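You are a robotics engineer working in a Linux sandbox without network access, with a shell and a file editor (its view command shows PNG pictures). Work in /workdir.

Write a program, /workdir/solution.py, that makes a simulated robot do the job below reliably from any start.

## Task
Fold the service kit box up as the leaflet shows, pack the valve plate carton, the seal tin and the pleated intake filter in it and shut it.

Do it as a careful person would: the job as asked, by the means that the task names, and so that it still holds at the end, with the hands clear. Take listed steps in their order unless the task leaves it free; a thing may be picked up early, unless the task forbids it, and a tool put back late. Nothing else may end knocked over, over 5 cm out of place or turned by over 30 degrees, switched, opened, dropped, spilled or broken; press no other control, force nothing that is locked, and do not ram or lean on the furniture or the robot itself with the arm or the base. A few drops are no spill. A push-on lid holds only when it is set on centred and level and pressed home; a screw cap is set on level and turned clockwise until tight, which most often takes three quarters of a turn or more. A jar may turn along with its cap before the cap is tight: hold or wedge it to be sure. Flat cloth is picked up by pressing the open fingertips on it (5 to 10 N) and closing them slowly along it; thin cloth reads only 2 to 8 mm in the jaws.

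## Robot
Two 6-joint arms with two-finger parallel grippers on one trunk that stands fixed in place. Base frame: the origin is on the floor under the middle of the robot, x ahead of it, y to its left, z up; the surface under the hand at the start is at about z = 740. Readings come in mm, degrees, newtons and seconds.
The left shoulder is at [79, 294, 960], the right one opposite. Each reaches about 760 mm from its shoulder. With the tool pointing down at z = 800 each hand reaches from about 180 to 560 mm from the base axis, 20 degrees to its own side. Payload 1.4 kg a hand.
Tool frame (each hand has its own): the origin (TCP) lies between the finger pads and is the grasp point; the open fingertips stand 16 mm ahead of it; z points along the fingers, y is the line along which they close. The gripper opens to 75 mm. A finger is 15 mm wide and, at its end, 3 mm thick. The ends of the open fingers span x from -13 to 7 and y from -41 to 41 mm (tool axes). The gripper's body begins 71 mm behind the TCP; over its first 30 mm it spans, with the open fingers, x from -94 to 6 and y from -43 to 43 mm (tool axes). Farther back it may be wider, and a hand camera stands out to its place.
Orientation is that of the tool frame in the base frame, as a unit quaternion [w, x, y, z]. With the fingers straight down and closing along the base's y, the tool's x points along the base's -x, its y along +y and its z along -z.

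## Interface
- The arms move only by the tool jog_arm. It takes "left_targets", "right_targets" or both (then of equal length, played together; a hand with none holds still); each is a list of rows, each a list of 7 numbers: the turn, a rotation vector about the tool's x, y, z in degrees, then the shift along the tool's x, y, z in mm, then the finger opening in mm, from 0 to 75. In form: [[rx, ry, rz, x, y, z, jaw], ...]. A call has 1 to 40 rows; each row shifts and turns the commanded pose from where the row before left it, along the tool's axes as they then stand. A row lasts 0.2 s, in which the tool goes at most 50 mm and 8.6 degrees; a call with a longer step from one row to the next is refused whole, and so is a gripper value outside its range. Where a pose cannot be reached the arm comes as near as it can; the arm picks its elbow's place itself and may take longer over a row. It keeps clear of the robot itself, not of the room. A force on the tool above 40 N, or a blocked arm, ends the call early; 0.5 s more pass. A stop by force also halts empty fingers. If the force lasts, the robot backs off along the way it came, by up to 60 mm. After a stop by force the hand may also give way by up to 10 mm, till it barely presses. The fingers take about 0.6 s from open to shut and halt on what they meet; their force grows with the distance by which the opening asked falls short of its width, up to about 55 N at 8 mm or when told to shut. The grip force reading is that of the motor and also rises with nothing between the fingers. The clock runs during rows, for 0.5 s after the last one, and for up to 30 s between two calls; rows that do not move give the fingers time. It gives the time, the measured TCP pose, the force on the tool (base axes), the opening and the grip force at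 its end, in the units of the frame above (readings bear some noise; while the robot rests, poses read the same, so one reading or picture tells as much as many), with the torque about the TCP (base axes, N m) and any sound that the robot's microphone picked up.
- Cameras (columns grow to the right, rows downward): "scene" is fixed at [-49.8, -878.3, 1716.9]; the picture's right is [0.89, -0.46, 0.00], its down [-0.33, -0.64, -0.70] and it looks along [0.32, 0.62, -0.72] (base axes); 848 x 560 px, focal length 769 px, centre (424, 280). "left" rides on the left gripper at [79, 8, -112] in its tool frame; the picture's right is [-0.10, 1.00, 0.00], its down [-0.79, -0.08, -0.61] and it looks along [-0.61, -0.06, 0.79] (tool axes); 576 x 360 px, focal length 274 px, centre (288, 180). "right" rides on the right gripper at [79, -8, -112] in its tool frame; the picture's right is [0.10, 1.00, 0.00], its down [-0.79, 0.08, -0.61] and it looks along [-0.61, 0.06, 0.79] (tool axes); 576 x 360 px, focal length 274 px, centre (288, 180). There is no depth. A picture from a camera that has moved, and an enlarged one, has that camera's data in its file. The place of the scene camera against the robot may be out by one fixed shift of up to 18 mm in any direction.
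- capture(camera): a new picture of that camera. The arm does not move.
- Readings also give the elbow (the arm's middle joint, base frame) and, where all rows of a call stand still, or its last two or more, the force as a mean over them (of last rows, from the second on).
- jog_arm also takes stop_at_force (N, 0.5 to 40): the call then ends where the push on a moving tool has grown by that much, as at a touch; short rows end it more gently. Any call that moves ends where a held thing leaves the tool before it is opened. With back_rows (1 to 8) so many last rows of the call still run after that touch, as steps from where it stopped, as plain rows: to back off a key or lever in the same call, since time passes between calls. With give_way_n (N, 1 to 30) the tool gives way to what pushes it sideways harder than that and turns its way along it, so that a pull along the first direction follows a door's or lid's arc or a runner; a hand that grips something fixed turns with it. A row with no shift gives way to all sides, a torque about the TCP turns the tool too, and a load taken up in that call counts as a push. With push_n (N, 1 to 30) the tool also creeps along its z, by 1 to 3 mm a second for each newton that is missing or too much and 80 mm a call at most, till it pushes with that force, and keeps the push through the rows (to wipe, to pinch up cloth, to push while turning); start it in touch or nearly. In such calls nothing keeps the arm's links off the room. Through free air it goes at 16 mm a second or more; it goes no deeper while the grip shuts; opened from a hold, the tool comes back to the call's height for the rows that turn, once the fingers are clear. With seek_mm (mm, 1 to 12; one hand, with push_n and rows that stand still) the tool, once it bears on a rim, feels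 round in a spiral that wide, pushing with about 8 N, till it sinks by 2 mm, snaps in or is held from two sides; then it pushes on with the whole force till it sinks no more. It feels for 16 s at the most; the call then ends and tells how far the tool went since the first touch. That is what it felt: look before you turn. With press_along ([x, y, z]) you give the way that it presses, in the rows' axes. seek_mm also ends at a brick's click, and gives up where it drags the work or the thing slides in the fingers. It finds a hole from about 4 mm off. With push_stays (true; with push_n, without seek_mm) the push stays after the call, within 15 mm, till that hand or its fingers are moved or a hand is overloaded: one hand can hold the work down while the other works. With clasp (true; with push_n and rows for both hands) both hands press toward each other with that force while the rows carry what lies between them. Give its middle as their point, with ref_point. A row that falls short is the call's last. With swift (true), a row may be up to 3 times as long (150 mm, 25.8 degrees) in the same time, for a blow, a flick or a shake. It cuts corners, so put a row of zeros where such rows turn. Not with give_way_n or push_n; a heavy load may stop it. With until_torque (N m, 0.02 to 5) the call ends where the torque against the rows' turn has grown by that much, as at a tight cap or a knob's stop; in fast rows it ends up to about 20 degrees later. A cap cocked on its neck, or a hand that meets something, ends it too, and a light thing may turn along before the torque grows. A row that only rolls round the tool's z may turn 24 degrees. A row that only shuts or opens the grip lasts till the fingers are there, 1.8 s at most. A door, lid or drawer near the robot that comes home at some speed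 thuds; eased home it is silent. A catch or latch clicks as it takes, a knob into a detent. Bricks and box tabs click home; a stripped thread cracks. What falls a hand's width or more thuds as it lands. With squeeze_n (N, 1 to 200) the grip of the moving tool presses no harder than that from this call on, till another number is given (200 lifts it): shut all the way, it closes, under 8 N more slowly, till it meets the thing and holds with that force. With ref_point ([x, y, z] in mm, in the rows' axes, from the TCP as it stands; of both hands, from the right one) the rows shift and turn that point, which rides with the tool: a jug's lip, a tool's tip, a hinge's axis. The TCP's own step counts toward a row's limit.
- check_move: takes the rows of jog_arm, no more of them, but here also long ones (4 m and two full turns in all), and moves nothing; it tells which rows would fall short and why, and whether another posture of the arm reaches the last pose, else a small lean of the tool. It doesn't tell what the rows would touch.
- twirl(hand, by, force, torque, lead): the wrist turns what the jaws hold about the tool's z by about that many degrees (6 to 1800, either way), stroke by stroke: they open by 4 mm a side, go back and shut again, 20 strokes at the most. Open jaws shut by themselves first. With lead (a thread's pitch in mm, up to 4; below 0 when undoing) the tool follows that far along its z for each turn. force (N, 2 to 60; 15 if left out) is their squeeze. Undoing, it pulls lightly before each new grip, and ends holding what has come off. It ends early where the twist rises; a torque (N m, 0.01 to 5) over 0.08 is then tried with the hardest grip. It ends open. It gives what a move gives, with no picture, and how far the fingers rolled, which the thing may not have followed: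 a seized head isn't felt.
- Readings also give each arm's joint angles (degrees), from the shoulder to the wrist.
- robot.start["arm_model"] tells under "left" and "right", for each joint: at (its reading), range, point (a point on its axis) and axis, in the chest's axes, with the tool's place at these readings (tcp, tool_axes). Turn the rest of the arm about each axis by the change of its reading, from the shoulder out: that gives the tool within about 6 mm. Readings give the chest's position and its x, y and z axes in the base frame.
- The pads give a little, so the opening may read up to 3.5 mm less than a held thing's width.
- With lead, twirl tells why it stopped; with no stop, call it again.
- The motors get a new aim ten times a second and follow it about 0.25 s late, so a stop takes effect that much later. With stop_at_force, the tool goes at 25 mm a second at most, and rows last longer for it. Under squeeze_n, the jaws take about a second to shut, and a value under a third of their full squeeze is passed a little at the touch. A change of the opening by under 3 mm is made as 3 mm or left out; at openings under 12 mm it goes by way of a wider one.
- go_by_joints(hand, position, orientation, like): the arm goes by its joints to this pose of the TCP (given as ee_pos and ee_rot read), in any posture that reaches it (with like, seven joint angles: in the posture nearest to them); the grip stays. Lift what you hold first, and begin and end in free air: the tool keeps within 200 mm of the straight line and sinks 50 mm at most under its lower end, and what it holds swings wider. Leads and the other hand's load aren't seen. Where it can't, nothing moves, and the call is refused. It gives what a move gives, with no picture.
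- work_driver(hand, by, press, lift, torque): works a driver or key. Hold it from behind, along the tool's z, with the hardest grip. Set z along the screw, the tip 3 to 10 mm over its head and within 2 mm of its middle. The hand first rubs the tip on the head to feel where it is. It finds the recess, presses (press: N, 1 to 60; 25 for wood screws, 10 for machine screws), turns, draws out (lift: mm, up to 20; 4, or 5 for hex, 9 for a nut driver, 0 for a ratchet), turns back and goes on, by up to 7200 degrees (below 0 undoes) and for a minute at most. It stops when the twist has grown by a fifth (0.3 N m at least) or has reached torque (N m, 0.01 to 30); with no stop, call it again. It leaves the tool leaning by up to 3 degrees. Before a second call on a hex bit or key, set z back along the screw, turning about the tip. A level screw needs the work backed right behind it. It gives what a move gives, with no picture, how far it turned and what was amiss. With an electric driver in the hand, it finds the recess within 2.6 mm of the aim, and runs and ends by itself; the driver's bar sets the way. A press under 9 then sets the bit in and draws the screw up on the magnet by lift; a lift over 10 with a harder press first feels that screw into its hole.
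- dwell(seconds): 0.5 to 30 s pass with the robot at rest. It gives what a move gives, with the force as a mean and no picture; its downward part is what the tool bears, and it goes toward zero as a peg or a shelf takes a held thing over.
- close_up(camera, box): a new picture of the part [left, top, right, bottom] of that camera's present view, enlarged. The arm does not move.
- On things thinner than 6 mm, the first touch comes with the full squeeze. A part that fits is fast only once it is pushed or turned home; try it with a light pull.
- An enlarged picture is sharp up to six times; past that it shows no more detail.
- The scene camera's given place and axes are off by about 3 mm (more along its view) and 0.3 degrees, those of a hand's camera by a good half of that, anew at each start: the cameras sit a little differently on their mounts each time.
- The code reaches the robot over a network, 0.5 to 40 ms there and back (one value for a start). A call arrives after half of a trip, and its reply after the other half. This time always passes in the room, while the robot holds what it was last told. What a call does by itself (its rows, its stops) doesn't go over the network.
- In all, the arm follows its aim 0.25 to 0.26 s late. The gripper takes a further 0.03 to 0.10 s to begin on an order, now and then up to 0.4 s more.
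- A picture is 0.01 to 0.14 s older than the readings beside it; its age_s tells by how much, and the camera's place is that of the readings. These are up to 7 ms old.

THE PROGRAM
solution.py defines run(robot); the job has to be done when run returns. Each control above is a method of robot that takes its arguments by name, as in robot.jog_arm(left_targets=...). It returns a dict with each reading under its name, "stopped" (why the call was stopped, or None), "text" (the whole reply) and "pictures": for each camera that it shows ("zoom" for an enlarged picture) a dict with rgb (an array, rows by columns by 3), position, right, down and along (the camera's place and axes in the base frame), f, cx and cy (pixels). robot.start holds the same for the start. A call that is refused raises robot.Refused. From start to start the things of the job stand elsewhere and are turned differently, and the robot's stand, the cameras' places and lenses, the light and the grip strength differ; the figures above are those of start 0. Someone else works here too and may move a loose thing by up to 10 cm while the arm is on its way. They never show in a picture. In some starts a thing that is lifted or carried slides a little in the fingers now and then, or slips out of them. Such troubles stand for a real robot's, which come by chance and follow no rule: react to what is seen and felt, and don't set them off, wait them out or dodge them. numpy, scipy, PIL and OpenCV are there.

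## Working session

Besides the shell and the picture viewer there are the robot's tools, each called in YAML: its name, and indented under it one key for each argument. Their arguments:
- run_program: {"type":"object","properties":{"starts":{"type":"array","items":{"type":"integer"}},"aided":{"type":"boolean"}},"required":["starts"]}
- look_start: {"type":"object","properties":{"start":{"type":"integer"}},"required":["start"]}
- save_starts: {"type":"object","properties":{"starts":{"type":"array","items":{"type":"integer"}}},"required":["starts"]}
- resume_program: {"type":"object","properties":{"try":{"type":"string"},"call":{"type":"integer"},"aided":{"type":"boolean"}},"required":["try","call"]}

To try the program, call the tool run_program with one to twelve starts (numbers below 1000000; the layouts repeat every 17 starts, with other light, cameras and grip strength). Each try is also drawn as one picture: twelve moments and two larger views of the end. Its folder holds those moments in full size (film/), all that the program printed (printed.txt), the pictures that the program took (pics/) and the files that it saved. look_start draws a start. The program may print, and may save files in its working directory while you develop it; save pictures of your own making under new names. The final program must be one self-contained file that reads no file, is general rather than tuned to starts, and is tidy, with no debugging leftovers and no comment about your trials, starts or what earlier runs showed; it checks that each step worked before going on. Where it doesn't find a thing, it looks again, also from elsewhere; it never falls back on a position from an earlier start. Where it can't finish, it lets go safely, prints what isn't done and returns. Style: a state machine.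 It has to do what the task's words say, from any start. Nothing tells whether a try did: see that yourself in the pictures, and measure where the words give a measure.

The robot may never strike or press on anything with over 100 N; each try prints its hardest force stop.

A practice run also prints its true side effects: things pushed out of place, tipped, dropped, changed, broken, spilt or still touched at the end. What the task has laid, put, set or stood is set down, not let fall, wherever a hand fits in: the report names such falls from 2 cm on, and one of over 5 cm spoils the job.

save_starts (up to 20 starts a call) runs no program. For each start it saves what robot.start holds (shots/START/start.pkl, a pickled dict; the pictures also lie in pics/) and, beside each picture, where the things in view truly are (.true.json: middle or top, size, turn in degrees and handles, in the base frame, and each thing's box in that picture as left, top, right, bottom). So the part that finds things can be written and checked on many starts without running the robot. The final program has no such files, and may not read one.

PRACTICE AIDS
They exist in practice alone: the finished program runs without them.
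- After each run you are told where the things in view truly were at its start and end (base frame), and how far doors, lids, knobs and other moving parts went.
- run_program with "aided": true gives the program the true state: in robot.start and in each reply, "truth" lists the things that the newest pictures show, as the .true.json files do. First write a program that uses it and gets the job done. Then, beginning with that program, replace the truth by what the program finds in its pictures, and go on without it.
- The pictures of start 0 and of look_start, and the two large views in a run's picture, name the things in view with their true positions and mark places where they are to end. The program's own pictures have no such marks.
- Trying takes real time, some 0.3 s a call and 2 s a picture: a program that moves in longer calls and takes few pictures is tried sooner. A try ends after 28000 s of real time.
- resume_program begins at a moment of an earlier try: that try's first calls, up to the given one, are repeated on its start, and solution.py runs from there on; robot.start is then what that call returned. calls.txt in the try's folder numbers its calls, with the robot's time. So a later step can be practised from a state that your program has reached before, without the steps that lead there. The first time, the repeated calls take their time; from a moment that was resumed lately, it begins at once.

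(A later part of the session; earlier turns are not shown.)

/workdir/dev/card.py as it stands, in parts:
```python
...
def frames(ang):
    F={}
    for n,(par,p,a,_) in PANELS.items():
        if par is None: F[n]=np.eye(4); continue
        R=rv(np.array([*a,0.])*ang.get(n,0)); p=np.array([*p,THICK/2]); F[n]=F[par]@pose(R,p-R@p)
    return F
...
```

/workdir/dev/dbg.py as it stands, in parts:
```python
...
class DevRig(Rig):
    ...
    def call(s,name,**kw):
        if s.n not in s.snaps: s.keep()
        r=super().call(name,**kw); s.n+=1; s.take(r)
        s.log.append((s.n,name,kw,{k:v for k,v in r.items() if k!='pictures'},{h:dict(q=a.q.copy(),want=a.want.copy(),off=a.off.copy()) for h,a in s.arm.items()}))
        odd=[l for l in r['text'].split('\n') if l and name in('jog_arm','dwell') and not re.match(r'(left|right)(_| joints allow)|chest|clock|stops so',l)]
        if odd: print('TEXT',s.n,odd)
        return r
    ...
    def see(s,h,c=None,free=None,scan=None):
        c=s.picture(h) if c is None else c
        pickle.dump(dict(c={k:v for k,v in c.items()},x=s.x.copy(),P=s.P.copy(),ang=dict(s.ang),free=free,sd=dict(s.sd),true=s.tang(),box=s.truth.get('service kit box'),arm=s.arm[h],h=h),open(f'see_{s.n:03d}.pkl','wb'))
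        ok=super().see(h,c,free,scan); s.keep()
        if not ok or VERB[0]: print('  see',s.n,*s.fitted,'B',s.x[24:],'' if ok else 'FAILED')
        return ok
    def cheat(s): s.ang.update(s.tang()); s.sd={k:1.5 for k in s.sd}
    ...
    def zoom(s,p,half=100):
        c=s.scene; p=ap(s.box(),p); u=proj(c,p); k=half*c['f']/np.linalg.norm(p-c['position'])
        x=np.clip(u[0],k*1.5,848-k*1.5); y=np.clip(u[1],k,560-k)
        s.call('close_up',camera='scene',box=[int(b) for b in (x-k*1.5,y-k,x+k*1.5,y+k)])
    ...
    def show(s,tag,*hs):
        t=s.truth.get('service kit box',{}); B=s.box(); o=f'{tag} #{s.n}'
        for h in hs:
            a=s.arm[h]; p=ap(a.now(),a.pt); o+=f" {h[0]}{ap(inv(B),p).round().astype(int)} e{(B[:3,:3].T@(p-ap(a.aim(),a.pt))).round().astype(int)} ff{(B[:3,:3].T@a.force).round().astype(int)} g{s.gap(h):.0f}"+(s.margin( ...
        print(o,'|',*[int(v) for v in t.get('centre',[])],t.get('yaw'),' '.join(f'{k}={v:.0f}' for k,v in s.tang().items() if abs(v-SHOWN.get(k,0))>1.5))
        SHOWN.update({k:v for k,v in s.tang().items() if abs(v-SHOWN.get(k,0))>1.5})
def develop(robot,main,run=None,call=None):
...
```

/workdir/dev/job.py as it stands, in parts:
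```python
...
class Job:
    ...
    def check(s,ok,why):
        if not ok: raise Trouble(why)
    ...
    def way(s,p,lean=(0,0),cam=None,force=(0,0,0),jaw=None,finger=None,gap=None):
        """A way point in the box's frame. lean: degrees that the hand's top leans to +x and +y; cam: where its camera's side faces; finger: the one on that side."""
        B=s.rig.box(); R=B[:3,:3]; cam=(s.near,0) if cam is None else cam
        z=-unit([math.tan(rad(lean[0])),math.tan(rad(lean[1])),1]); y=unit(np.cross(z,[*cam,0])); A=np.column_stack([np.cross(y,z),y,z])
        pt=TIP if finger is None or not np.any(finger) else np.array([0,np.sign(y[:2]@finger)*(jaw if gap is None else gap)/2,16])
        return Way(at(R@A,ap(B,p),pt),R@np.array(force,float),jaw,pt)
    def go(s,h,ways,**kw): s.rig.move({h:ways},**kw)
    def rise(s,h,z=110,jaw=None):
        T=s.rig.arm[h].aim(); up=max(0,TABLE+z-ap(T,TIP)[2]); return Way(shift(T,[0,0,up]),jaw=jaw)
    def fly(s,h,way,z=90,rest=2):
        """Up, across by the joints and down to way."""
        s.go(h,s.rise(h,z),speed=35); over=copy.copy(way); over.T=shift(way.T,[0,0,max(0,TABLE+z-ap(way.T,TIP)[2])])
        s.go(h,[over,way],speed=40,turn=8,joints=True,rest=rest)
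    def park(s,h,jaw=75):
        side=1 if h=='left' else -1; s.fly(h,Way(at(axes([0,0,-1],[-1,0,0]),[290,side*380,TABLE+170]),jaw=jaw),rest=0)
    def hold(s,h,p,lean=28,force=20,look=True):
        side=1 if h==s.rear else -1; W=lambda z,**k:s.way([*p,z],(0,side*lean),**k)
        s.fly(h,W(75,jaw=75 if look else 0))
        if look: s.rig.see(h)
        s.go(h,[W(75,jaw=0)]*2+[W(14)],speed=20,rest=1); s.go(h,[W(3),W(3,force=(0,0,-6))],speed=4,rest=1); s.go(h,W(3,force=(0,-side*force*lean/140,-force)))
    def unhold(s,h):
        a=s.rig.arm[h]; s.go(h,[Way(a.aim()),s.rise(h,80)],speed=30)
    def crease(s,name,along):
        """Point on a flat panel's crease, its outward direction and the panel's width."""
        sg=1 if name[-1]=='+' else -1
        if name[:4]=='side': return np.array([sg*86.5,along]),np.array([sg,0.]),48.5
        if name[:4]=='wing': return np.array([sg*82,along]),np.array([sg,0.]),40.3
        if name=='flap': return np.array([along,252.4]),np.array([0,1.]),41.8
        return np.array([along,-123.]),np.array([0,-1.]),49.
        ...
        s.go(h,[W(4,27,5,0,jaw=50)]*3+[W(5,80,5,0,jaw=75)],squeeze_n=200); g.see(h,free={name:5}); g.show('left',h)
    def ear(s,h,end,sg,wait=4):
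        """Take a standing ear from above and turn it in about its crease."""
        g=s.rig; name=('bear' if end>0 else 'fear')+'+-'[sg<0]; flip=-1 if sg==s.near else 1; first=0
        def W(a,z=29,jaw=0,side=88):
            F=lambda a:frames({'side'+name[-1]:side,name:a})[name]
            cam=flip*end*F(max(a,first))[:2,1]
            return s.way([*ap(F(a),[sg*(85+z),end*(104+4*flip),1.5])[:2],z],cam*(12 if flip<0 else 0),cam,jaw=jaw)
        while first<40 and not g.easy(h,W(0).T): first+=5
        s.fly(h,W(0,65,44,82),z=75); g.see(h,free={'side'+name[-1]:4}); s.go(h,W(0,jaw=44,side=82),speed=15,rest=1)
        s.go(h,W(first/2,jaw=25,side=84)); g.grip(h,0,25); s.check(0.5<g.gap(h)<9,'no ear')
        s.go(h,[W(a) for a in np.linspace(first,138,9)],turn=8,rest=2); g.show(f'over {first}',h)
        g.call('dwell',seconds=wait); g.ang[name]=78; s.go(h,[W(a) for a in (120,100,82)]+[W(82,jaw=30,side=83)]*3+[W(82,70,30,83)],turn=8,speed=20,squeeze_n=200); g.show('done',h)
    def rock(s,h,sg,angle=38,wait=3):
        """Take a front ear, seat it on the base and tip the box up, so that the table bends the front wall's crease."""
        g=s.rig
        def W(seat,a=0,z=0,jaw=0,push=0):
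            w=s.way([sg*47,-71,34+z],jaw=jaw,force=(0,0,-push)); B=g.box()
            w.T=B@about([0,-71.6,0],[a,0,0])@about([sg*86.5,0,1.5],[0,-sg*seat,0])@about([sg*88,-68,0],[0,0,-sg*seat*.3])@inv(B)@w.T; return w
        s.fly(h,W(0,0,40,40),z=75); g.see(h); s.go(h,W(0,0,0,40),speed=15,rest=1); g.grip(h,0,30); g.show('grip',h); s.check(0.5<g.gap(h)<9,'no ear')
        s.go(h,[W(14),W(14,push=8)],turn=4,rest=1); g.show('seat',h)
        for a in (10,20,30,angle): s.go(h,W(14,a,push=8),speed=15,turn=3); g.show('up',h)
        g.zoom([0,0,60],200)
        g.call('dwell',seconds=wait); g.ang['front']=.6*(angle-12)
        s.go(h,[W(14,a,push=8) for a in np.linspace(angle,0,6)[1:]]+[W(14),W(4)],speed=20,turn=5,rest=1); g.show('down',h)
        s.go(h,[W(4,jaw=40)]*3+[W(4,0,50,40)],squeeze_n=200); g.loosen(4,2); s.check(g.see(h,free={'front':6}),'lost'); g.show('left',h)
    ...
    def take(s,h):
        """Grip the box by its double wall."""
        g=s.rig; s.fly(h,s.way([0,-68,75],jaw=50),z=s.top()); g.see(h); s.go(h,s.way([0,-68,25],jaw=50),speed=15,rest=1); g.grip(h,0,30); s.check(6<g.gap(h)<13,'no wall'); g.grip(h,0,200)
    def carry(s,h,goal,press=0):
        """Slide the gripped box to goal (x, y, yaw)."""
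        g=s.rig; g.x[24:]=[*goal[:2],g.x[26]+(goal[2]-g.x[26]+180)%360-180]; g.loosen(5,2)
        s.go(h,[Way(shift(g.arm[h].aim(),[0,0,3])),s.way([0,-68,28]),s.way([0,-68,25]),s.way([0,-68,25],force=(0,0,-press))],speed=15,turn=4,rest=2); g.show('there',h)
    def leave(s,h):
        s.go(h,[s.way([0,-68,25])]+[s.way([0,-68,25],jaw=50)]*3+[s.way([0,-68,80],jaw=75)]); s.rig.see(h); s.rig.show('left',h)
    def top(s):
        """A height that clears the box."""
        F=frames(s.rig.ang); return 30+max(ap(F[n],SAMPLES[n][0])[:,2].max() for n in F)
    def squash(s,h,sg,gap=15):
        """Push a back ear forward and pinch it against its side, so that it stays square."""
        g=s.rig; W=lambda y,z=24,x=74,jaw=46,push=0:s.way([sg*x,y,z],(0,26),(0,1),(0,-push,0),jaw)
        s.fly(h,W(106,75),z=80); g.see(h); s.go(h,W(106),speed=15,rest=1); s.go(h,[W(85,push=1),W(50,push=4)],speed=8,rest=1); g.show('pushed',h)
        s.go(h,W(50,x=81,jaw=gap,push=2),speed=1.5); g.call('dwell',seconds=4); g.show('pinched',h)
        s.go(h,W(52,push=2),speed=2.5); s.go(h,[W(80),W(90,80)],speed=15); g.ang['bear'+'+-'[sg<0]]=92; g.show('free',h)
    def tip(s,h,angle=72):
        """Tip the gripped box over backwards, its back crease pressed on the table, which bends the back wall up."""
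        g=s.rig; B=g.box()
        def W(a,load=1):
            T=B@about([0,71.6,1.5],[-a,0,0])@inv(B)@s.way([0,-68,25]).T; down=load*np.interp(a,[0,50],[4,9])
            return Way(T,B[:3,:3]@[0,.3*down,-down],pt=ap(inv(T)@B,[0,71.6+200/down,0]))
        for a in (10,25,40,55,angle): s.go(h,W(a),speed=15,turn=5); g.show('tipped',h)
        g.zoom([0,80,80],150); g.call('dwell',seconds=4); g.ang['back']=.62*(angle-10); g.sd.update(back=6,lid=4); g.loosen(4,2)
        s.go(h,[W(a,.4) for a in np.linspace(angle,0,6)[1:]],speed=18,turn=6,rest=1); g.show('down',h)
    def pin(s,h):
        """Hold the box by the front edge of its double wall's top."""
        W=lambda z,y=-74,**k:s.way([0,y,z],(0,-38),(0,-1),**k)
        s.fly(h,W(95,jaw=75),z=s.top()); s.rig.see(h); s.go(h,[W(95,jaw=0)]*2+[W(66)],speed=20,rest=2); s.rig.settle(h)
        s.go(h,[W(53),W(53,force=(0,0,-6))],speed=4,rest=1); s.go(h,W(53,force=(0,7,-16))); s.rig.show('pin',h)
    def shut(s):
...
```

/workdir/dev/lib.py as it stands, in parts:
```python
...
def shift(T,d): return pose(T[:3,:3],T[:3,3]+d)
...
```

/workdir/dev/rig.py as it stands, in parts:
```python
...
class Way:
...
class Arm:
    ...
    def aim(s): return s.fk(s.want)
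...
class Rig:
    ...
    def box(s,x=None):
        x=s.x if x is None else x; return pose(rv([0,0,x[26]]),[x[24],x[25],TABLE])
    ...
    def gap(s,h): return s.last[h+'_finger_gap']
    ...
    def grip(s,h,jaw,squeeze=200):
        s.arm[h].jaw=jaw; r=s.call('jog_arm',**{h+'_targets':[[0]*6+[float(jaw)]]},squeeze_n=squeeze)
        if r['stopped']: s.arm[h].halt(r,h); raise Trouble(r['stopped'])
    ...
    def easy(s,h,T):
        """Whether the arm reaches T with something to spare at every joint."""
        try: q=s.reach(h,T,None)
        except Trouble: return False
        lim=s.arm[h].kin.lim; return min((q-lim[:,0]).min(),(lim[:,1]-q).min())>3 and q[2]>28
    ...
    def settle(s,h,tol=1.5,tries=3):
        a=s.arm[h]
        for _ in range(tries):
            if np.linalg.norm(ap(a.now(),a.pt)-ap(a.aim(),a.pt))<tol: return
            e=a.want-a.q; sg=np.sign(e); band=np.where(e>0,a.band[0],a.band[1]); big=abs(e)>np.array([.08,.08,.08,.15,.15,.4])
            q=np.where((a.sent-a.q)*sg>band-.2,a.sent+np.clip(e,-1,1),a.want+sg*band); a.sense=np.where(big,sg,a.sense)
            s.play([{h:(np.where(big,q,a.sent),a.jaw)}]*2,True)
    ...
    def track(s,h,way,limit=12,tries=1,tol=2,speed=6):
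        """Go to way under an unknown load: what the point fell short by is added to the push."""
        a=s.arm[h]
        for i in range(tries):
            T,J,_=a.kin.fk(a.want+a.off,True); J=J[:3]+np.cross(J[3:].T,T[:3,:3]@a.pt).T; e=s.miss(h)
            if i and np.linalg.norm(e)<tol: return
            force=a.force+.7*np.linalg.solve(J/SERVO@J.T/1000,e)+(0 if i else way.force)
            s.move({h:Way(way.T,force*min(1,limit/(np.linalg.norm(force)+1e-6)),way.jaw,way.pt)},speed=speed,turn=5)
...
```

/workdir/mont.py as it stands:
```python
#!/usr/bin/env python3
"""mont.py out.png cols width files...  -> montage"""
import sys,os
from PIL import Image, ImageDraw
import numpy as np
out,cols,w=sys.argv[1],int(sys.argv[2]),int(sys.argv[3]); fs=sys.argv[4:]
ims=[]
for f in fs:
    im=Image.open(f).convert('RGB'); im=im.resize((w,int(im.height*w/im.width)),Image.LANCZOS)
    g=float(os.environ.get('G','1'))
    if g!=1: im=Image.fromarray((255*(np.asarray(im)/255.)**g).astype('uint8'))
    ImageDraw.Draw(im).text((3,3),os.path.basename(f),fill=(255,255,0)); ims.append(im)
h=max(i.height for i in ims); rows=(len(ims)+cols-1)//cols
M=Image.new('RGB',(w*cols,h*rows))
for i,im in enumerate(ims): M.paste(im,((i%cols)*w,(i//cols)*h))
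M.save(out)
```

View /workdir/v/m.png

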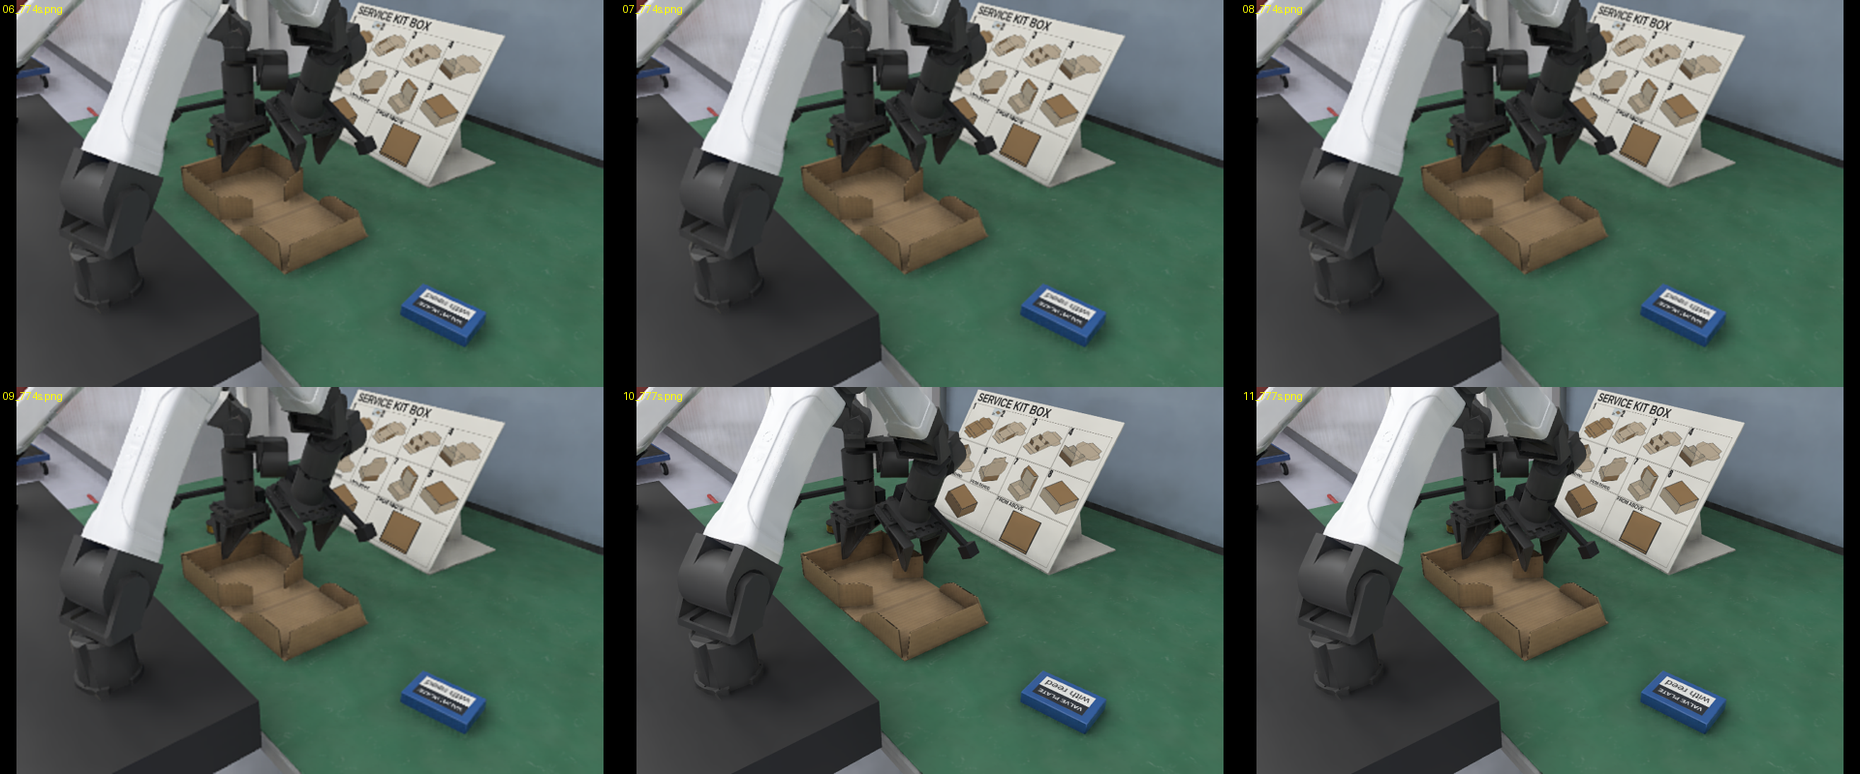

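```bash
cd /workdir
python - <<'E'
s=open('dev/job.py').read()
i=s.index("    def squash(s,h"); k=s.index("    def tip(s,h")
s=s[:i]+s[k:]
i=s.index("    def ear(s,h"); k=s.index("    def rock(s,h")
s=s[:i]+'''    def ear(s,h,end,sg,stop=138,wait=4):
        """Take a standing ear from above and turn it in about its crease."""
        g=s.rig; name=('bear' if end>0 else 'fear')+'+-'[sg<0]; side='side'+name[-1]; flip=-1 if sg==s.near else 1; now=g.ang.get(name,0); first=now
        def W(a,z=31,jaw=0,up=88):
            F=lambda a:frames({side:up,name:a})[name]
            cam=flip*end*F(max(a,first))[:2,1]
            return s.way([*ap(F(a),[sg*(85+z),end*(108+4*flip),1.5])[:2],z],cam*(12 if flip<0 else 10*a/stop),cam,jaw=jaw)
        while first<now+40 and not g.easy(h,W(now).T): first+=5
        up=min(88,g.ang[side]+4); s.fly(h,W(now,65,44,up),z=75); g.see(h,free={side:4}); up=min(88,g.ang[side]+4); s.go(h,W(now,jaw=44,up=up),speed=15,rest=1)
        s.go(h,W((now+first)/2,jaw=25,up=up+2)); g.grip(h,0,25); s.check(0.5<g.gap(h)<9,'no ear')
        s.go(h,[W(a) for a in np.linspace(first,stop,9)],turn=8,rest=2); g.show(f'over {first}',h)
        g.call('dwell',seconds=wait); rest=g.ang[name]=.62*(stop-10); g.sd[name]=5
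        s.go(h,[W(a) for a in np.linspace(stop,rest+3,4)[1:]]+[W(rest+3,jaw=30,up=up)]*3+[W(rest+3,70,30,up)],turn=8,speed=20,squeeze_n=200); g.show('done',h)
'''+s[k:]
open('dev/job.py','w').write(s)
E
cat > solution.py <<'E'
import sys; sys.path.insert(0,'/workdir/dev')
from dbg import *
def run(robot): develop(robot,main,'064',524)
def main(j,g):
    g.cheat()
    j.park('right'); j.unhold('left'); j.take('left'); j.carry('left',(380,-30,180)); j.leave('left'); j.hold('left',(0,-30))
    j.ear('right',1,-1,158); j.ear('right',1,1,158); j.park('right'); j.unhold('left')
    g.cheat(); j.park('left'); j.take('right'); j.tip('right'); g.cheat(); j.leave('right'); j.park('right'); g.cheat(); j.pin('left'); j.shut()
E
python dev/dry.py 6
```

```text
dry time 149 calls 611
```

resume_program:
  try: "064_start6"
  call: 524
  aided: true

```text
start 6: the program ran to its end; ended at 776 s after 25 calls; force stops 0; side effects: kit box is still touched; kit box left back ear is still touched; kit box roll is still touched; picture: runs/065_start6/film.png
truly, at the start (base frame, mm): service kit box middle [384.0, -87.0, 741.0], turned 168.0 degrees; valve plate carton middle [414.0, -471.0, 749.0], turned 103.0 degrees; service kit box inside top [383.0, -89.0, 743.0], turned 168.0 degrees; seal tin middle [338.0, 272.0, 750.0], turned 96.0 degrees; pleated intake filter middle [457.0, 211.0, 751.0], turned 125.0 degrees; service kit box lid middle [345.0, -270.0, 741.0], turned to 0.0 degrees (shut 90.0, open 0.0); service kit box back wall middle [364.0, -181.0, 741.0], turned to -0.0 degrees (shut 90.0, open 0.0); service kit box right front ear middle [295.0, 31.0, 741.0], turned to -0.0 degrees (shut 90.0, open 0.0); service kit box right lid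 wing middle [247.0, -252.0, 741.0], turned to 0.0 degrees (shut 90.0, open 0.0); service kit box right back ear middle [256.0, -158.0, 741.0], turned to 0.0 degrees (shut 90.0, open 0.0); service kit box inner wall middle [414.0, 60.0, 741.0], turned to 0.0 degrees (shut 90.0, open 0.0); service kit box wall top middle [409.0, 33.0, 741.0], turned to -0.0 degrees (shut 90.0, open 0.0); service kit box lid flap middle [328.0, -354.0, 741.0], turned to 0.0 degrees (shut 90.0, open 0.0); service kit box left lid wing middle [443.0, -293.0, 741.0], turned to 0.0 degrees (shut 90.0, open 0.0); service kit box front wall middle [403.0, 7.0, 741.0], turned to -0.0 degrees (shut 90.0, open 0.0); service kit box left back ear middle [472.0, -203.0, 741.0], turned to 0.0 degrees (shut 90.0, open 0.0)
truly, at the end (base frame, mm): service kit box middle [386.0, -24.0, 743.0], turned -180.0 degrees; valve plate carton middle [414.0, -471.0, 749.0], turned 103.0 degrees; service kit box inside top [386.0, -26.0, 744.0], turned -180.0 degrees; pleated intake filter middle [457.0, 211.0, 751.0], turned 125.0 degrees; service kit box left back ear middle [460.0, -68.0, 767.0], turned to 153.5 degrees (shut 90.0, open 0.0); service kit box left side middle [472.0, -24.0, 767.0], turned to 91.3 degrees (shut 90.0, open 0.0); service kit box inner wall middle [386.0, 41.0, 765.0], turned to 84.1 degrees (shut 90.0, open 0.0); service kit box front wall middle [386.0, 48.0, 766.0], turned to 89.4 degrees (shut 90.0, open 0.0); service kit box wall top middle [386.0, 45.0, 789.0], turned to 95.0 degrees (shut 90.0, open 0.0); service kit box right side middle [299.0, -24.0, 767.0], turned to 89.8 degrees (shut 90.0, open 0.0); service kit box back wall middle [386.0, -120.0, 744.0], turned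 to -0.7 degrees (shut 90.0, open 0.0); service kit box right back ear middle [326.0, -98.0, 768.0], turned to 77.2 degrees (shut 90.0, open 0.0); service kit box left lid wing middle [465.0, -213.0, 763.0], turned to 98.7 degrees (shut 90.0, open 0.0); service kit box lid middle [386.0, -210.0, 745.0], turned to -0.0 degrees (shut 90.0, open 0.0); service kit box right lid wing middle [307.0, -213.0, 763.0], turned to 98.8 degrees (shut 90.0, open 0.0); service kit box lid flap middle [386.0, -273.0, 764.0], turned to 101.7 degrees (shut 90.0, open 0.0)
truly, parts that move: service kit box lid turns from 90 (shut) to 0 (open) degrees: 0 at the start, -0.1 to 0.1 on the way, -0 at the end; service kit box back wall turns from 90 (shut) to 0 (open) degrees: -0 at the start, -0.7 to -0 on the way, -0.7 at the end; service kit box right front ear turns from 90 (shut) to 0 (open) degrees: -0 at the start, -0 to -0 on the way, -0 at the end; service kit box right lid wing turns from 90 (shut) to 0 (open) degrees: 0 at the start, 0 to 171.1 on the way, 98.8 at the end; service kit box right back ear turns from 90 (shut) to 0 (open) degrees: 0 at the start, 0 to 77.3 on the way, 77.2 at the end; service kit box inner wall turns from 90 (shut) to 0 (open) degrees: 0 at the start, 0 to 96 on the way, 84.1 at the end; service kit box wall top turns from 90 (shut) to 0 (open) degrees: -0 at the start, -0 to 95 on the way, 95 at the end; service kit box lid flap turns from 90 (shut) to 0 (open) degrees: 0 at the start, 0 to 101.9 on the way, 101.7 at the end
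there #534 l[  2 -72  19] e[ 2 -4 -6] ff[0 0 0] g9 | 386 -27 742 180.0 front=90 top=85 inner=96 flap=102 side+=89 side-=90 fear+=90 fear-=90 bear+=77 bear-=72 wing+=99 wing-=99
left #536 l[ -2 -62  70] e[-3 -1 -8] ff[0 0 0] g75 | 386 -27 742 180.0 
TEXT 549 ['right hand out of reach, approached as far as the arm can: row 17 (row 17: the arm would meet the other arm; short by 4.0 mm and 5.0 degrees)']
TROUBLE right hand out of reach, approached as far as the arm can: row 17 (row 17: the arm would meet the other arm; short by 4.0 mm and 5.0 degrees)
end #549 l[ -1 -16  -1] e[-1 14 -4] ff[  0   4 -20] g0 r[-66  30  33] e[0 0 0] ff[0 0 0] g2 | 386 -24 743 -180.0 top=95 inner=84 side-=91 bear-=154
```

```bash
cd /workdir; sed -i 's|cam\*(12 if flip<0 else 10\*a/stop)|cam*(12 if flip<0 else 0)|' dev/job.py; cat > solution.py <<'E'
import sys; sys.path.insert(0,'/workdir/dev')
from dbg import *
def run(robot): develop(robot,main,'065',536)
def main(j,g):
    g.cheat(); j.pin('left'); MARGIN[0]=True
    j.ear('right',1,-1,155); j.ear('right',1,1,155); MARGIN[0]=False; j.park('right'); j.unhold('left')
    g.cheat(); j.park('left'); j.take('right'); j.tip('right'); g.cheat(); j.leave('right'); j.park('right'); g.cheat(); j.pin('left'); j.shut()
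E
python dev/dry.py 6
```

```text
dry time 137 calls 616
```

resume_program:
  try: "065_start6"
  call: 536
  aided: true

```text
start 6: the program ran to its end; ended at 889 s after 88 calls; force stops 0; side effects: kit box lid is still touched; kit box flap is still touched; picture: runs/066_start6/film.png
truly, at the start (base frame, mm): service kit box middle [384.0, -87.0, 741.0], turned 168.0 degrees; valve plate carton middle [414.0, -471.0, 749.0], turned 103.0 degrees; service kit box inside top [383.0, -89.0, 743.0], turned 168.0 degrees; seal tin middle [338.0, 272.0, 750.0], turned 96.0 degrees; pleated intake filter middle [457.0, 211.0, 751.0], turned 125.0 degrees; service kit box lid middle [345.0, -270.0, 741.0], turned to 0.0 degrees (shut 90.0, open 0.0); service kit box back wall middle [364.0, -181.0, 741.0], turned to -0.0 degrees (shut 90.0, open 0.0); service kit box right front ear middle [295.0, 31.0, 741.0], turned to -0.0 degrees (shut 90.0, open 0.0); service kit box right lid wing middle [247.0, -252.0, 741.0], turned to 0.0 degrees (shut 90.0, open 0.0); service kit box right back ear middle [256.0, -158.0, 741.0], turned to 0.0 degrees (shut 90.0, open 0.0); service kit box inner wall middle [414.0, 60.0, 741.0], turned to 0.0 degrees (shut 90.0, open 0.0); service kit box wall top middle [409.0, 33.0, 741.0], turned to -0.0 degrees (shut 90.0, open 0.0); service kit box lid flap middle [328.0, -354.0, 741.0], turned to 0.0 degrees (shut 90.0, open 0.0); service kit box left lid wing middle [443.0, -293.0, 741.0], turned to 0.0 degrees (shut 90.0, open 0.0); service kit box front wall middle [403.0, 7.0, 741.0], turned to -0.0 degrees (shut 90.0, open 0.0); service kit box left back ear middle [472.0, -203.0, 741.0], turned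 to 0.0 degrees (shut 90.0, open 0.0)
truly, at the end (base frame, mm): service kit box middle [405.0, 87.0, 741.0], turned -175.0 degrees; valve plate carton middle [414.0, -471.0, 749.0], turned 103.0 degrees; service kit box inside top [405.0, 85.0, 743.0], turned -175.0 degrees; seal tin middle [338.0, 272.0, 750.0], turned 96.0 degrees; pleated intake filter middle [457.0, 211.0, 751.0], turned 125.0 degrees; service kit box lid middle [416.0, -38.0, 829.0], turned to -54.6 degrees (shut 90.0, open 0.0); service kit box lid flap middle [419.0, -72.0, 873.0], turned to 127.3 degrees (shut 90.0, open 0.0); service kit box back wall middle [411.0, 16.0, 766.0], turned to 90.5 degrees (shut 90.0, open 0.0); service kit box left lid wing middle [494.0, -22.0, 845.0], turned to 98.8 degrees (shut 90.0, open 0.0); service kit box right lid wing middle [336.0, -37.0, 845.0], turned to 98.7 degrees (shut 90.0, open 0.0); service kit box left back ear middle [470.0, 25.0, 766.0], turned to 91.2 degrees (shut 90.0, open 0.0); service kit box right back ear middle [351.0, 14.0, 766.0], turned to 91.0 degrees (shut 90.0, open 0.0); service kit box wall top middle [399.0, 155.0, 790.0], turned to 85.9 degrees (shut 90.0, open 0.0); service kit box right side middle [318.0, 79.0, 766.0], turned to 89.1 degrees (shut 90.0, open 0.0); service kit box inner wall middle [399.0, 152.0, 766.0], turned to 93.3 degrees (shut 90.0, open 0.0); service kit box left side middle [491.0, 95.0, 766.0], turned to 89.3 degrees (shut 90.0, open 0.0)
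truly, parts that move: service kit box lid turns from 90 (shut) to 0 (open) degrees: 0 at the start, -76.1 to 2.5 on the way, -54.6 at the end; service kit box back wall turns from 90 (shut) to 0 (open) degrees: -0 at the start, -0.5 to 91.5 on the way, 90.5 at the end; service kit box right front ear turns from 90 (shut) to 0 (open) degrees: -0 at the start, -0 to 90.1 on the way, 90.1 at the end; service kit box right lid wing turns from 90 (shut) to 0 (open) degrees: 0 at the start, 0 to 98.9 on the way, 98.7 at the end; service kit box right back ear turns from 90 (shut) to 0 (open) degrees: 0 at the start, 0 to 152 on the way, 91 at the end; service kit box inner wall turns from 90 (shut) to 0 (open) degrees: 0 at the start, 0 to 96 on the way, 93.3 at the end; service kit box wall top turns from 90 (shut) to 0 (open) degrees: -0 at the start, -0 to 86.9 on the way, 85.9 at the end; service kit box lid flap turns from 90 (shut) to 0 (open) degrees: 0 at the start, 0 to 141.1 on the way, 127.3 at the end
] ff[ 0  2 -7] g9 | 391 -51 768 -179.0 top=86 back=17 lid=2
tipped #583 r[  5 115  -7] e[ 5 19 -7] ff[ 0  2 -8] g9 | 392 -66 781 -180.0 back=33 lid=0
tipped #584 r[  5 110  -6] e[ 5 16 -6] ff[ 0  3 -9] g9 | 392 -79 795 180.0 back=49
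tipped #585 r[  5 108  -4] e[ 5 14 -4] ff[ 0  3 -9] g9 | 392 -98 807 180.0 back=67
down #588 r[ -6 192  -8] e[-6 -4 -8] ff[ 0  0 -2] g9 | 401 -25 742 -179.0 back=28
left #590 r[  2 -65  78] e[-7 -2  0] ff[0 0 0] g75 | 401 -25 741 -179.0 top=85
pin #601 l[ 36 -81  16] e[ 36  -7 -37] ff[  0   7 -16] g0 | 401 -25 741 -179.0 
  see 604 right 18 0.43 [-0.   0.1 -0.   0.5  0.7  0.4] {'bear+': 88, 'bear-': 89, 'wing+': 99, 'wing-': 99, 'flap': 102, 'side-': 91, 'side+': 90, 'back': 27, 'lid': -1} B [397.7 -23.9 180.2] FAILED
behind #604 r[ -2 267  36] e[ 3  4 -1] ff[0 0 0] g57 | 401 -23 742 -179.0 back=26
in #605 r[  2 193  34] e[ 2  3 -2] ff[0 0 0] g57 | 400 -20 744 -178.0 back=24
in #606 r[ -3 160  39] e[-3 10  3] ff[ 0 -1  0] g57 | 399 -17 743 -177.0 back=28
in #607 r[-14 146  45] e[-14  26   9] ff[ 0 -2  0] g57 | 397 -8 741 -174.0 flap=107
in #608 r[-29 131  49] e[-29  36  13] ff[ 0 -3  0] g57 | 396 2 741 -171.0 back=31 flap=118
in #609 r[-25  93  56] e[-25  20  20] ff[ 0 -6  0] g57 | 396 6 741 -170.0 back=91 lid=-70 flap=126 bear-=109
upright #611 r[-27  97  41] e[-27  25   5] ff[  1 -10  -6] g58 | 396 7 741 -170.0 lid=-76 flap=134 bear-=115
roll #613 r[-33  92  52] e[-33  20  16] ff[ 0 -8 -1] g58 | 397 10 741 -169.0 lid=-70 flap=132 bear+=116
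roll #614 r[-32  90  63] e[-32  18  27] ff[ 0 -8 -1] g58 | 398 10 741 -169.0 lid=-61
roll #615 r[-31  87  70] e[-31  15  34] ff[ 0 -8 -1] g58 | 398 10 741 -169.0 lid=-53
roll #616 r[-27  85  75] e[-27  13  39] ff[ 0 -8 -1] g58 | 398 10 741 -168.0 lid=-47
roll #618 r[-29 103  62] e[-29  31  26] ff[ 0 -6 -4] g58 | 398 10 741 -168.0 lid=-51 flap=141
roll #619 r[-27 100  70] e[-27  28  34] ff[ 0 -6 -4] g58 | 398 10 741 -168.0 lid=-44
roll #620 r[-26  97  76] e[-26  25  40] ff[ 0 -6 -4] g58 | 398 11 741 -168.0 lid=-39
unpinned #623 r[-17  58  59] e[-17 -14  23] ff[ 0 -6 -4] g58 | 406 70 741 -175.0 lid=-52 flap=129 bear+=102 bear-=102
TEXT 624 ['stopped in row 2 (right hand): the held thing left the tool; the commanded pose is now the measured one']
TROUBLE stopped in row 2 (right hand): the held thing left the tool; the commanded pose is now the measured one
end #624 l[  2 -74  90] e[0 0 0] ff[0 0 0] g0 r[-18  42  56] e[-18 -30  20] ff[ 0 -6 -4] g58 | 405 87 741 -175.0 lid=-55 bear+=91 bear-=91
```

```bash
cd /workdir; head -12 runs/066_start6/printed.txt | cut -c1-220; python mont.py v/m.png 3 620 $(ls runs/066_start6/pics/*zoom.png | head -3) $(ls runs/066_start6/pics/*left.png | tail -1) $(ls runs/066_start6/pics/*right.png | tail -2)
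```

```text
pin #545 l[ 24 -79  23] e[ 24  -5 -30] ff[  0   7 -16] g0 | 386 -28 741 180.0 front=89 top=84 inner=95 flap=102 side+=89 side-=90 fear+=90 fear-=90 bear+=77 bear-=72 wing+=99 wing-=99
over 71.9 #552 r[-72  26  33] e[-3 -3  2] ff[0 0 0] g2 | 392 -23 745 180.0 bear-=153
done #555 r[-52  62  73] e[-7 -4  3] ff[0 0 0] g30 | 392 -23 742 180.0 bear-=90
over 77.1790912371384 #563 r[71 34 30] e[-1 -2 -1] ff[0 0 0] g2 | 388 -22 742 -178.0 bear+=152
done #567 r[43 60 74] e[-10  -6   4] ff[0 0 0] g30 | 385 -22 742 -177.0 bear+=89
tipped #581 r[  1 121  -5] e[ 1  9 -5] ff[ 0  2 -5] g9 | 393 -39 750 -179.0 back=6
tipped #582 r[  3 117  -6] e[ 3 14 -6] ff[ 0  2 -7] g9 | 391 -51 768 -179.0 top=86 back=17 lid=2
tipped #583 r[  5 115  -7] e[ 5 19 -7] ff[ 0  2 -8] g9 | 392 -66 781 -180.0 back=33 lid=0
tipped #584 r[  5 110  -6] e[ 5 16 -6] ff[ 0  3 -9] g9 | 392 -79 795 180.0 back=49
tipped #585 r[  5 108  -4] e[ 5 14 -4] ff[ 0  3 -9] g9 | 392 -98 807 180.0 back=67
down #588 r[ -6 192  -8] e[-6 -4 -8] ff[ 0  0 -2] g9 | 401 -25 742 -179.0 back=28
left #590 r[  2 -65  78] e[-7 -2  0] ff[0 0 0] g75 | 401 -25 741 -179.0 top=85
```

View /workdir/v/m.png

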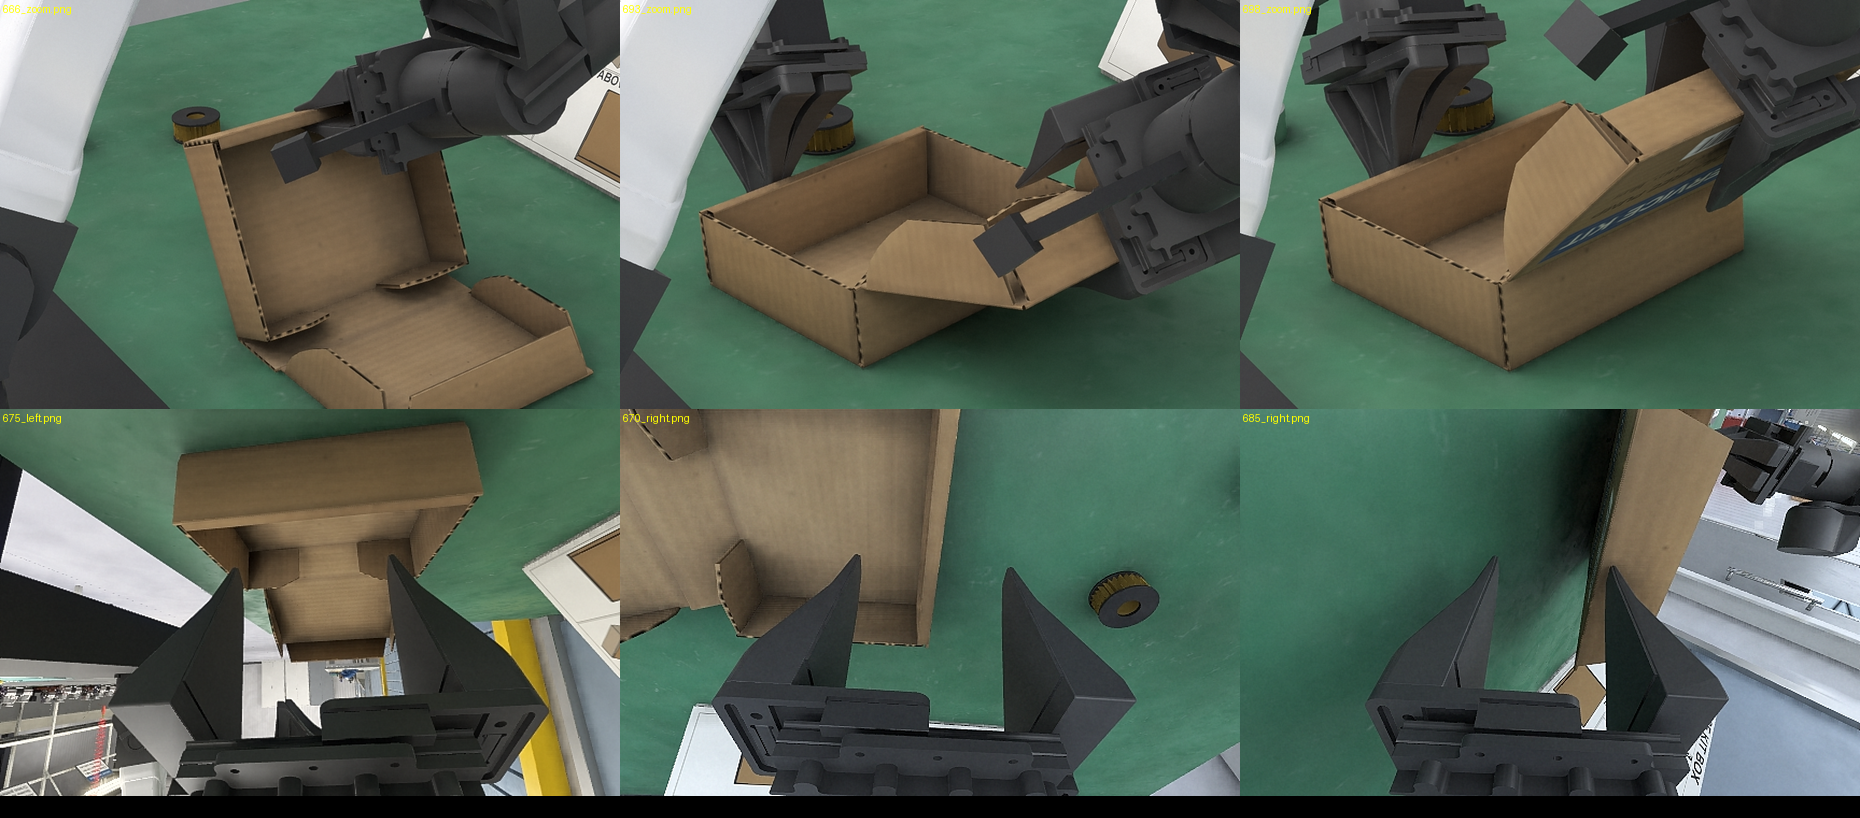

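```bash
cd /workdir
python - <<'E'
s=open('dev/job.py').read()
i=s.index("    def pin(s,h")
s=s[:i]+'''    def post(s,h):
        """Stand the open fingers on the mat before the front wall, as a stop for the box."""
        W=lambda z,y=-90,**k:s.way([0,y,z],(0,-36),(0,-1),jaw=75,**k)
        s.fly(h,W(95,-100),z=s.top()); s.rig.see(h); s.go(h,[W(45,-96),W(12)],speed=20,rest=2); s.rig.settle(h)
        s.go(h,[W(4),W(4,force=(0,0,-6))],speed=4,rest=1); s.go(h,W(4,force=(0,4,-20))); s.rig.show('post',h)
    def shut(s):
        g=s.rig; h,o=s.rear,s.front
        W=lambda y,z,lean=56,force=(0,0),jaw=58:s.way([0,y,z],(0,lean),None,[0,*force],jaw,(0,1))
        s.fly(h,W(290,16),z=s.top()); g.show('behind',h)
        for y,z,f in ((235,16,0),(195,55,-1),(150,42,-1),(110,36,-3),(68,36,-6)): s.go(h,W(y,z,56,(f,0)),speed=10); g.show('in',h)
        g.track(h,W(67,36),tries=2); g.show('upright',h); g.zoom([0,20,70],120)
        for lean in (48,40,33,26): s.go(h,W(67,35,lean,(-8,-3)),speed=10,turn=3); g.show('roll',h)
        g.zoom([0,-10,50],110)
        for lean in (20,14,10): s.go(h,W(67,34,lean,(-6,-5)),speed=10,turn=3); g.show('roll',h)
        g.zoom([0,-10,50],110); s.go(h,W(67,34,10,(0,-7))); g.call('dwell',seconds=3)
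        s.go(o,[Way(g.arm[o].aim()),Way(shift(g.arm[o].aim(),g.box()[:3,:3]@[0,-25,25])),Way(shift(g.arm[o].aim(),g.box()[:3,:3]@[0,-25,90]))]); g.show('unpinned',h)
        W=lambda z,**k:s.way([0,-50,z],(0,-30),jaw=0,**k)
        s.go(o,[W(95),W(66)],rest=1); s.go(o,[W(51),W(51,force=(0,3,-15))],speed=5,rest=2); g.show('pressed',o); g.zoom([0,-10,50],110)
        s.go(h,[Way(g.arm[h].aim()),s.rise(h,140)]); g.show('off',h); s.go(o,[Way(g.arm[o].aim()),s.rise(o,140)]); g.show('off',o); g.call('dwell',seconds=5); g.show('later',h); g.zoom([0,-10,40],110)
'''
open('dev/job.py','w').write(s)
E
cat > solution.py <<'E'
import sys; sys.path.insert(0,'/workdir/dev')
from dbg import *
def run(robot): develop(robot,main,'066',590)
def main(j,g):
    j.park('right'); g.cheat(); j.post('left'); j.shut()
E
python dev/dry.py 6
```

```text
dry time 58 calls 629
```

resume_program:
  try: "066_start6"
  call: 590
  aided: true

```text
start 6: the program ran to its end; ended at 889 s after 33 calls; force stops 1, the hardest at 40 N; side effects: kit box lid is still touched; picture: runs/067_start6/film.png
truly, at the start (base frame, mm): service kit box middle [384.0, -87.0, 741.0], turned 168.0 degrees; valve plate carton middle [414.0, -471.0, 749.0], turned 103.0 degrees; service kit box inside top [383.0, -89.0, 743.0], turned 168.0 degrees; seal tin middle [338.0, 272.0, 750.0], turned 96.0 degrees; pleated intake filter middle [457.0, 211.0, 751.0], turned 125.0 degrees; service kit box lid middle [345.0, -270.0, 741.0], turned to 0.0 degrees (shut 90.0, open 0.0); service kit box back wall middle [364.0, -181.0, 741.0], turned to -0.0 degrees (shut 90.0, open 0.0); service kit box right front ear middle [295.0, 31.0, 741.0], turned to -0.0 degrees (shut 90.0, open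 0.0); service kit box right lid wing middle [247.0, -252.0, 741.0], turned to 0.0 degrees (shut 90.0, open 0.0); service kit box right back ear middle [256.0, -158.0, 741.0], turned to 0.0 degrees (shut 90.0, open 0.0); service kit box inner wall middle [414.0, 60.0, 741.0], turned to 0.0 degrees (shut 90.0, open 0.0); service kit box wall top middle [409.0, 33.0, 741.0], turned to -0.0 degrees (shut 90.0, open 0.0); service kit box lid flap middle [328.0, -354.0, 741.0], turned to 0.0 degrees (shut 90.0, open 0.0); service kit box left lid wing middle [443.0, -293.0, 741.0], turned to 0.0 degrees (shut 90.0, open 0.0); service kit box front wall middle [403.0, 7.0, 741.0], turned to -0.0 degrees (shut 90.0, open 0.0); service kit box left back ear middle [472.0, -203.0, 741.0], turned to 0.0 degrees (shut 90.0, open 0.0)
truly, at the end (base frame, mm): service kit box middle [399.0, -14.0, 741.0], turned -180.0 degrees; valve plate carton middle [414.0, -471.0, 749.0], turned 103.0 degrees; seal tin middle [338.0, 272.0, 750.0], turned 96.0 degrees; pleated intake filter middle [457.0, 211.0, 751.0], turned 125.0 degrees; service kit box back wall middle [400.0, -85.0, 766.0], turned to 91.1 degrees (shut 90.0, open 0.0); service kit box lid flap middle [398.0, 67.0, 790.0], turned to 14.6 degrees (shut 90.0, open 0.0); service kit box wall top middle [398.0, 54.0, 790.0], turned to 85.1 degrees (shut 90.0, open 0.0); service kit box lid middle [399.0, -18.0, 792.0], turned to 86.7 degrees (shut 90.0, open 0.0); service kit box front wall middle [398.0, 58.0, 766.0], turned to 89.4 degrees (shut 90.0, open 0.0); service kit box left back ear middle [460.0, -75.0, 766.0], turned to 105.4 degrees (shut 90.0, open 0.0); service kit box inner wall middle [398.0, 51.0,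 766.0], turned to 94.0 degrees (shut 90.0, open 0.0); service kit box right back ear middle [339.0, -76.0, 766.0], turned to 105.3 degrees (shut 90.0, open 0.0); service kit box left lid wing middle [478.0, -14.0, 774.0], turned to 98.6 degrees (shut 90.0, open 0.0); service kit box left side middle [486.0, -13.0, 766.0], turned to 89.5 degrees (shut 90.0, open 0.0); service kit box right lid wing middle [320.0, -15.0, 774.0], turned to 98.7 degrees (shut 90.0, open 0.0); service kit box right side middle [312.0, -15.0, 766.0], turned to 89.0 degrees (shut 90.0, open 0.0)
truly, parts that move: service kit box lid turns from 90 (shut) to 0 (open) degrees: 0 at the start, -0.4 to 86.7 on the way, 86.7 at the end; service kit box back wall turns from 90 (shut) to 0 (open) degrees: -0 at the start, -0.5 to 91.4 on the way, 91.1 at the end; service kit box right front ear turns from 90 (shut) to 0 (open) degrees: -0 at the start, -0 to -0 on the way, -0 at the end; service kit box right lid wing turns from 90 (shut) to 0 (open) degrees: 0 at the start, 0 to 98.9 on the way, 98.7 at the end; service kit box right back ear turns from 90 (shut) to 0 (open) degrees: 0 at the start, 0 to 152 on the way, 105.3 at the end; service kit box inner wall turns from 90 (shut) to 0 (open) degrees: 0 at the start, 0 to 95.7 on the way, 94 at the end; service kit box wall top turns from 90 (shut) to 0 (open) degrees: -0 at the start, -0 to 86.9 on the way, 85.1 at the end; service kit box lid flap turns from 90 (shut) to 0 (open) degrees: 0 at the start, 0 to 101.7 on the way, 14.6 at the end
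post #601 l[  4 -90  -2] e[ 4  0 -6] ff[  0   4 -20] g74 | 401 -25 741 -179.0 front=89 top=85 inner=94 back=28 flap=102 side+=89 side-=90 fear+=90 fear-=90 bear+=88 bear-=89 wing+=99 wing-=99
behind #603 r[  3 292  14] e[ 3  2 -2] ff[0 0 0] g57 | 401 -25 741 -179.0 
in #604 r[  2 238  15] e[ 2  3 -1] ff[0 0 0] g57 | 401 -25 741 -179.0 
in #605 r[  0 196  54] e[ 0  1 -1] ff[ 0 -1  0] g57 | 400 -17 742 -179.0 back=43 lid=2
in #606 r[  1 153  41] e[ 1  3 -1] ff[ 0 -1  0] g57 | 399 -16 742 -179.0 back=55
in #607 r[  0 109  38] e[ 0 -1  2] ff[ 0 -3  0] g57 | 399 -16 742 -180.0 back=78 lid=5
in #608 r[-2 62 43] e[-2 -6  7] ff[ 0 -6  0] g57 | 399 -18 747 -180.0 back=91 lid=36 bear+=90
upright #610 r[-2 61 41] e[-2 -6  5] ff[ 0 -7 -3] g57 | 399 -18 747 -180.0 lid=39
roll #612 r[-2 64 42] e[-2 -3  7] ff[ 0 -8 -3] g57 | 399 -18 746 -180.0 lid=42 bear+=93 bear-=93
roll #613 r[-1 69 45] e[-1  2 10] ff[ 0 -8 -3] g56 | 399 -17 745 -180.0 bear+=108 bear-=108
roll #614 r[-1 75 46] e[-1  8 11] ff[ 0 -8 -3] g56 | 399 -15 741 -180.0 flap=96 bear+=111 bear-=111
roll #615 r[ 0 80 51] e[ 0 13 16] ff[ 0 -8 -3] g58 | 399 -14 742 -179.0 
roll #617 r[ 0 84 57] e[ 0 17 23] ff[ 0 -6 -5] g58 | 399 -14 741 -179.0 
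roll #618 r[ 0 86 63] e[ 0 19 29] ff[ 0 -6 -5] g58 | 399 -14 741 -179.0 
roll #619 r[-1 88 68] e[-1 21 34] ff[ 0 -6 -5] g58 | 399 -14 741 -179.0 
TEXT 623 ['stopped in row 10 (right hand): the force on the tool passed its limit at 40 N (the readings are from after the stop); the commanded pose is now the measured one']
TROUBLE stopped in row 10 (right hand): the force on the tool passed its limit at 40 N (the readings are from after the stop); the commanded pose is now the measured one
end #623 l[  -1 -120   51] e[0 0 0] ff[0 0 0] g75 r[-1 77 42] e[-1 10  8] ff[ 0  0 -7] g59 | 399 -14 741 -180.0 lid=87 flap=15 bear+=105 bear-=106
```

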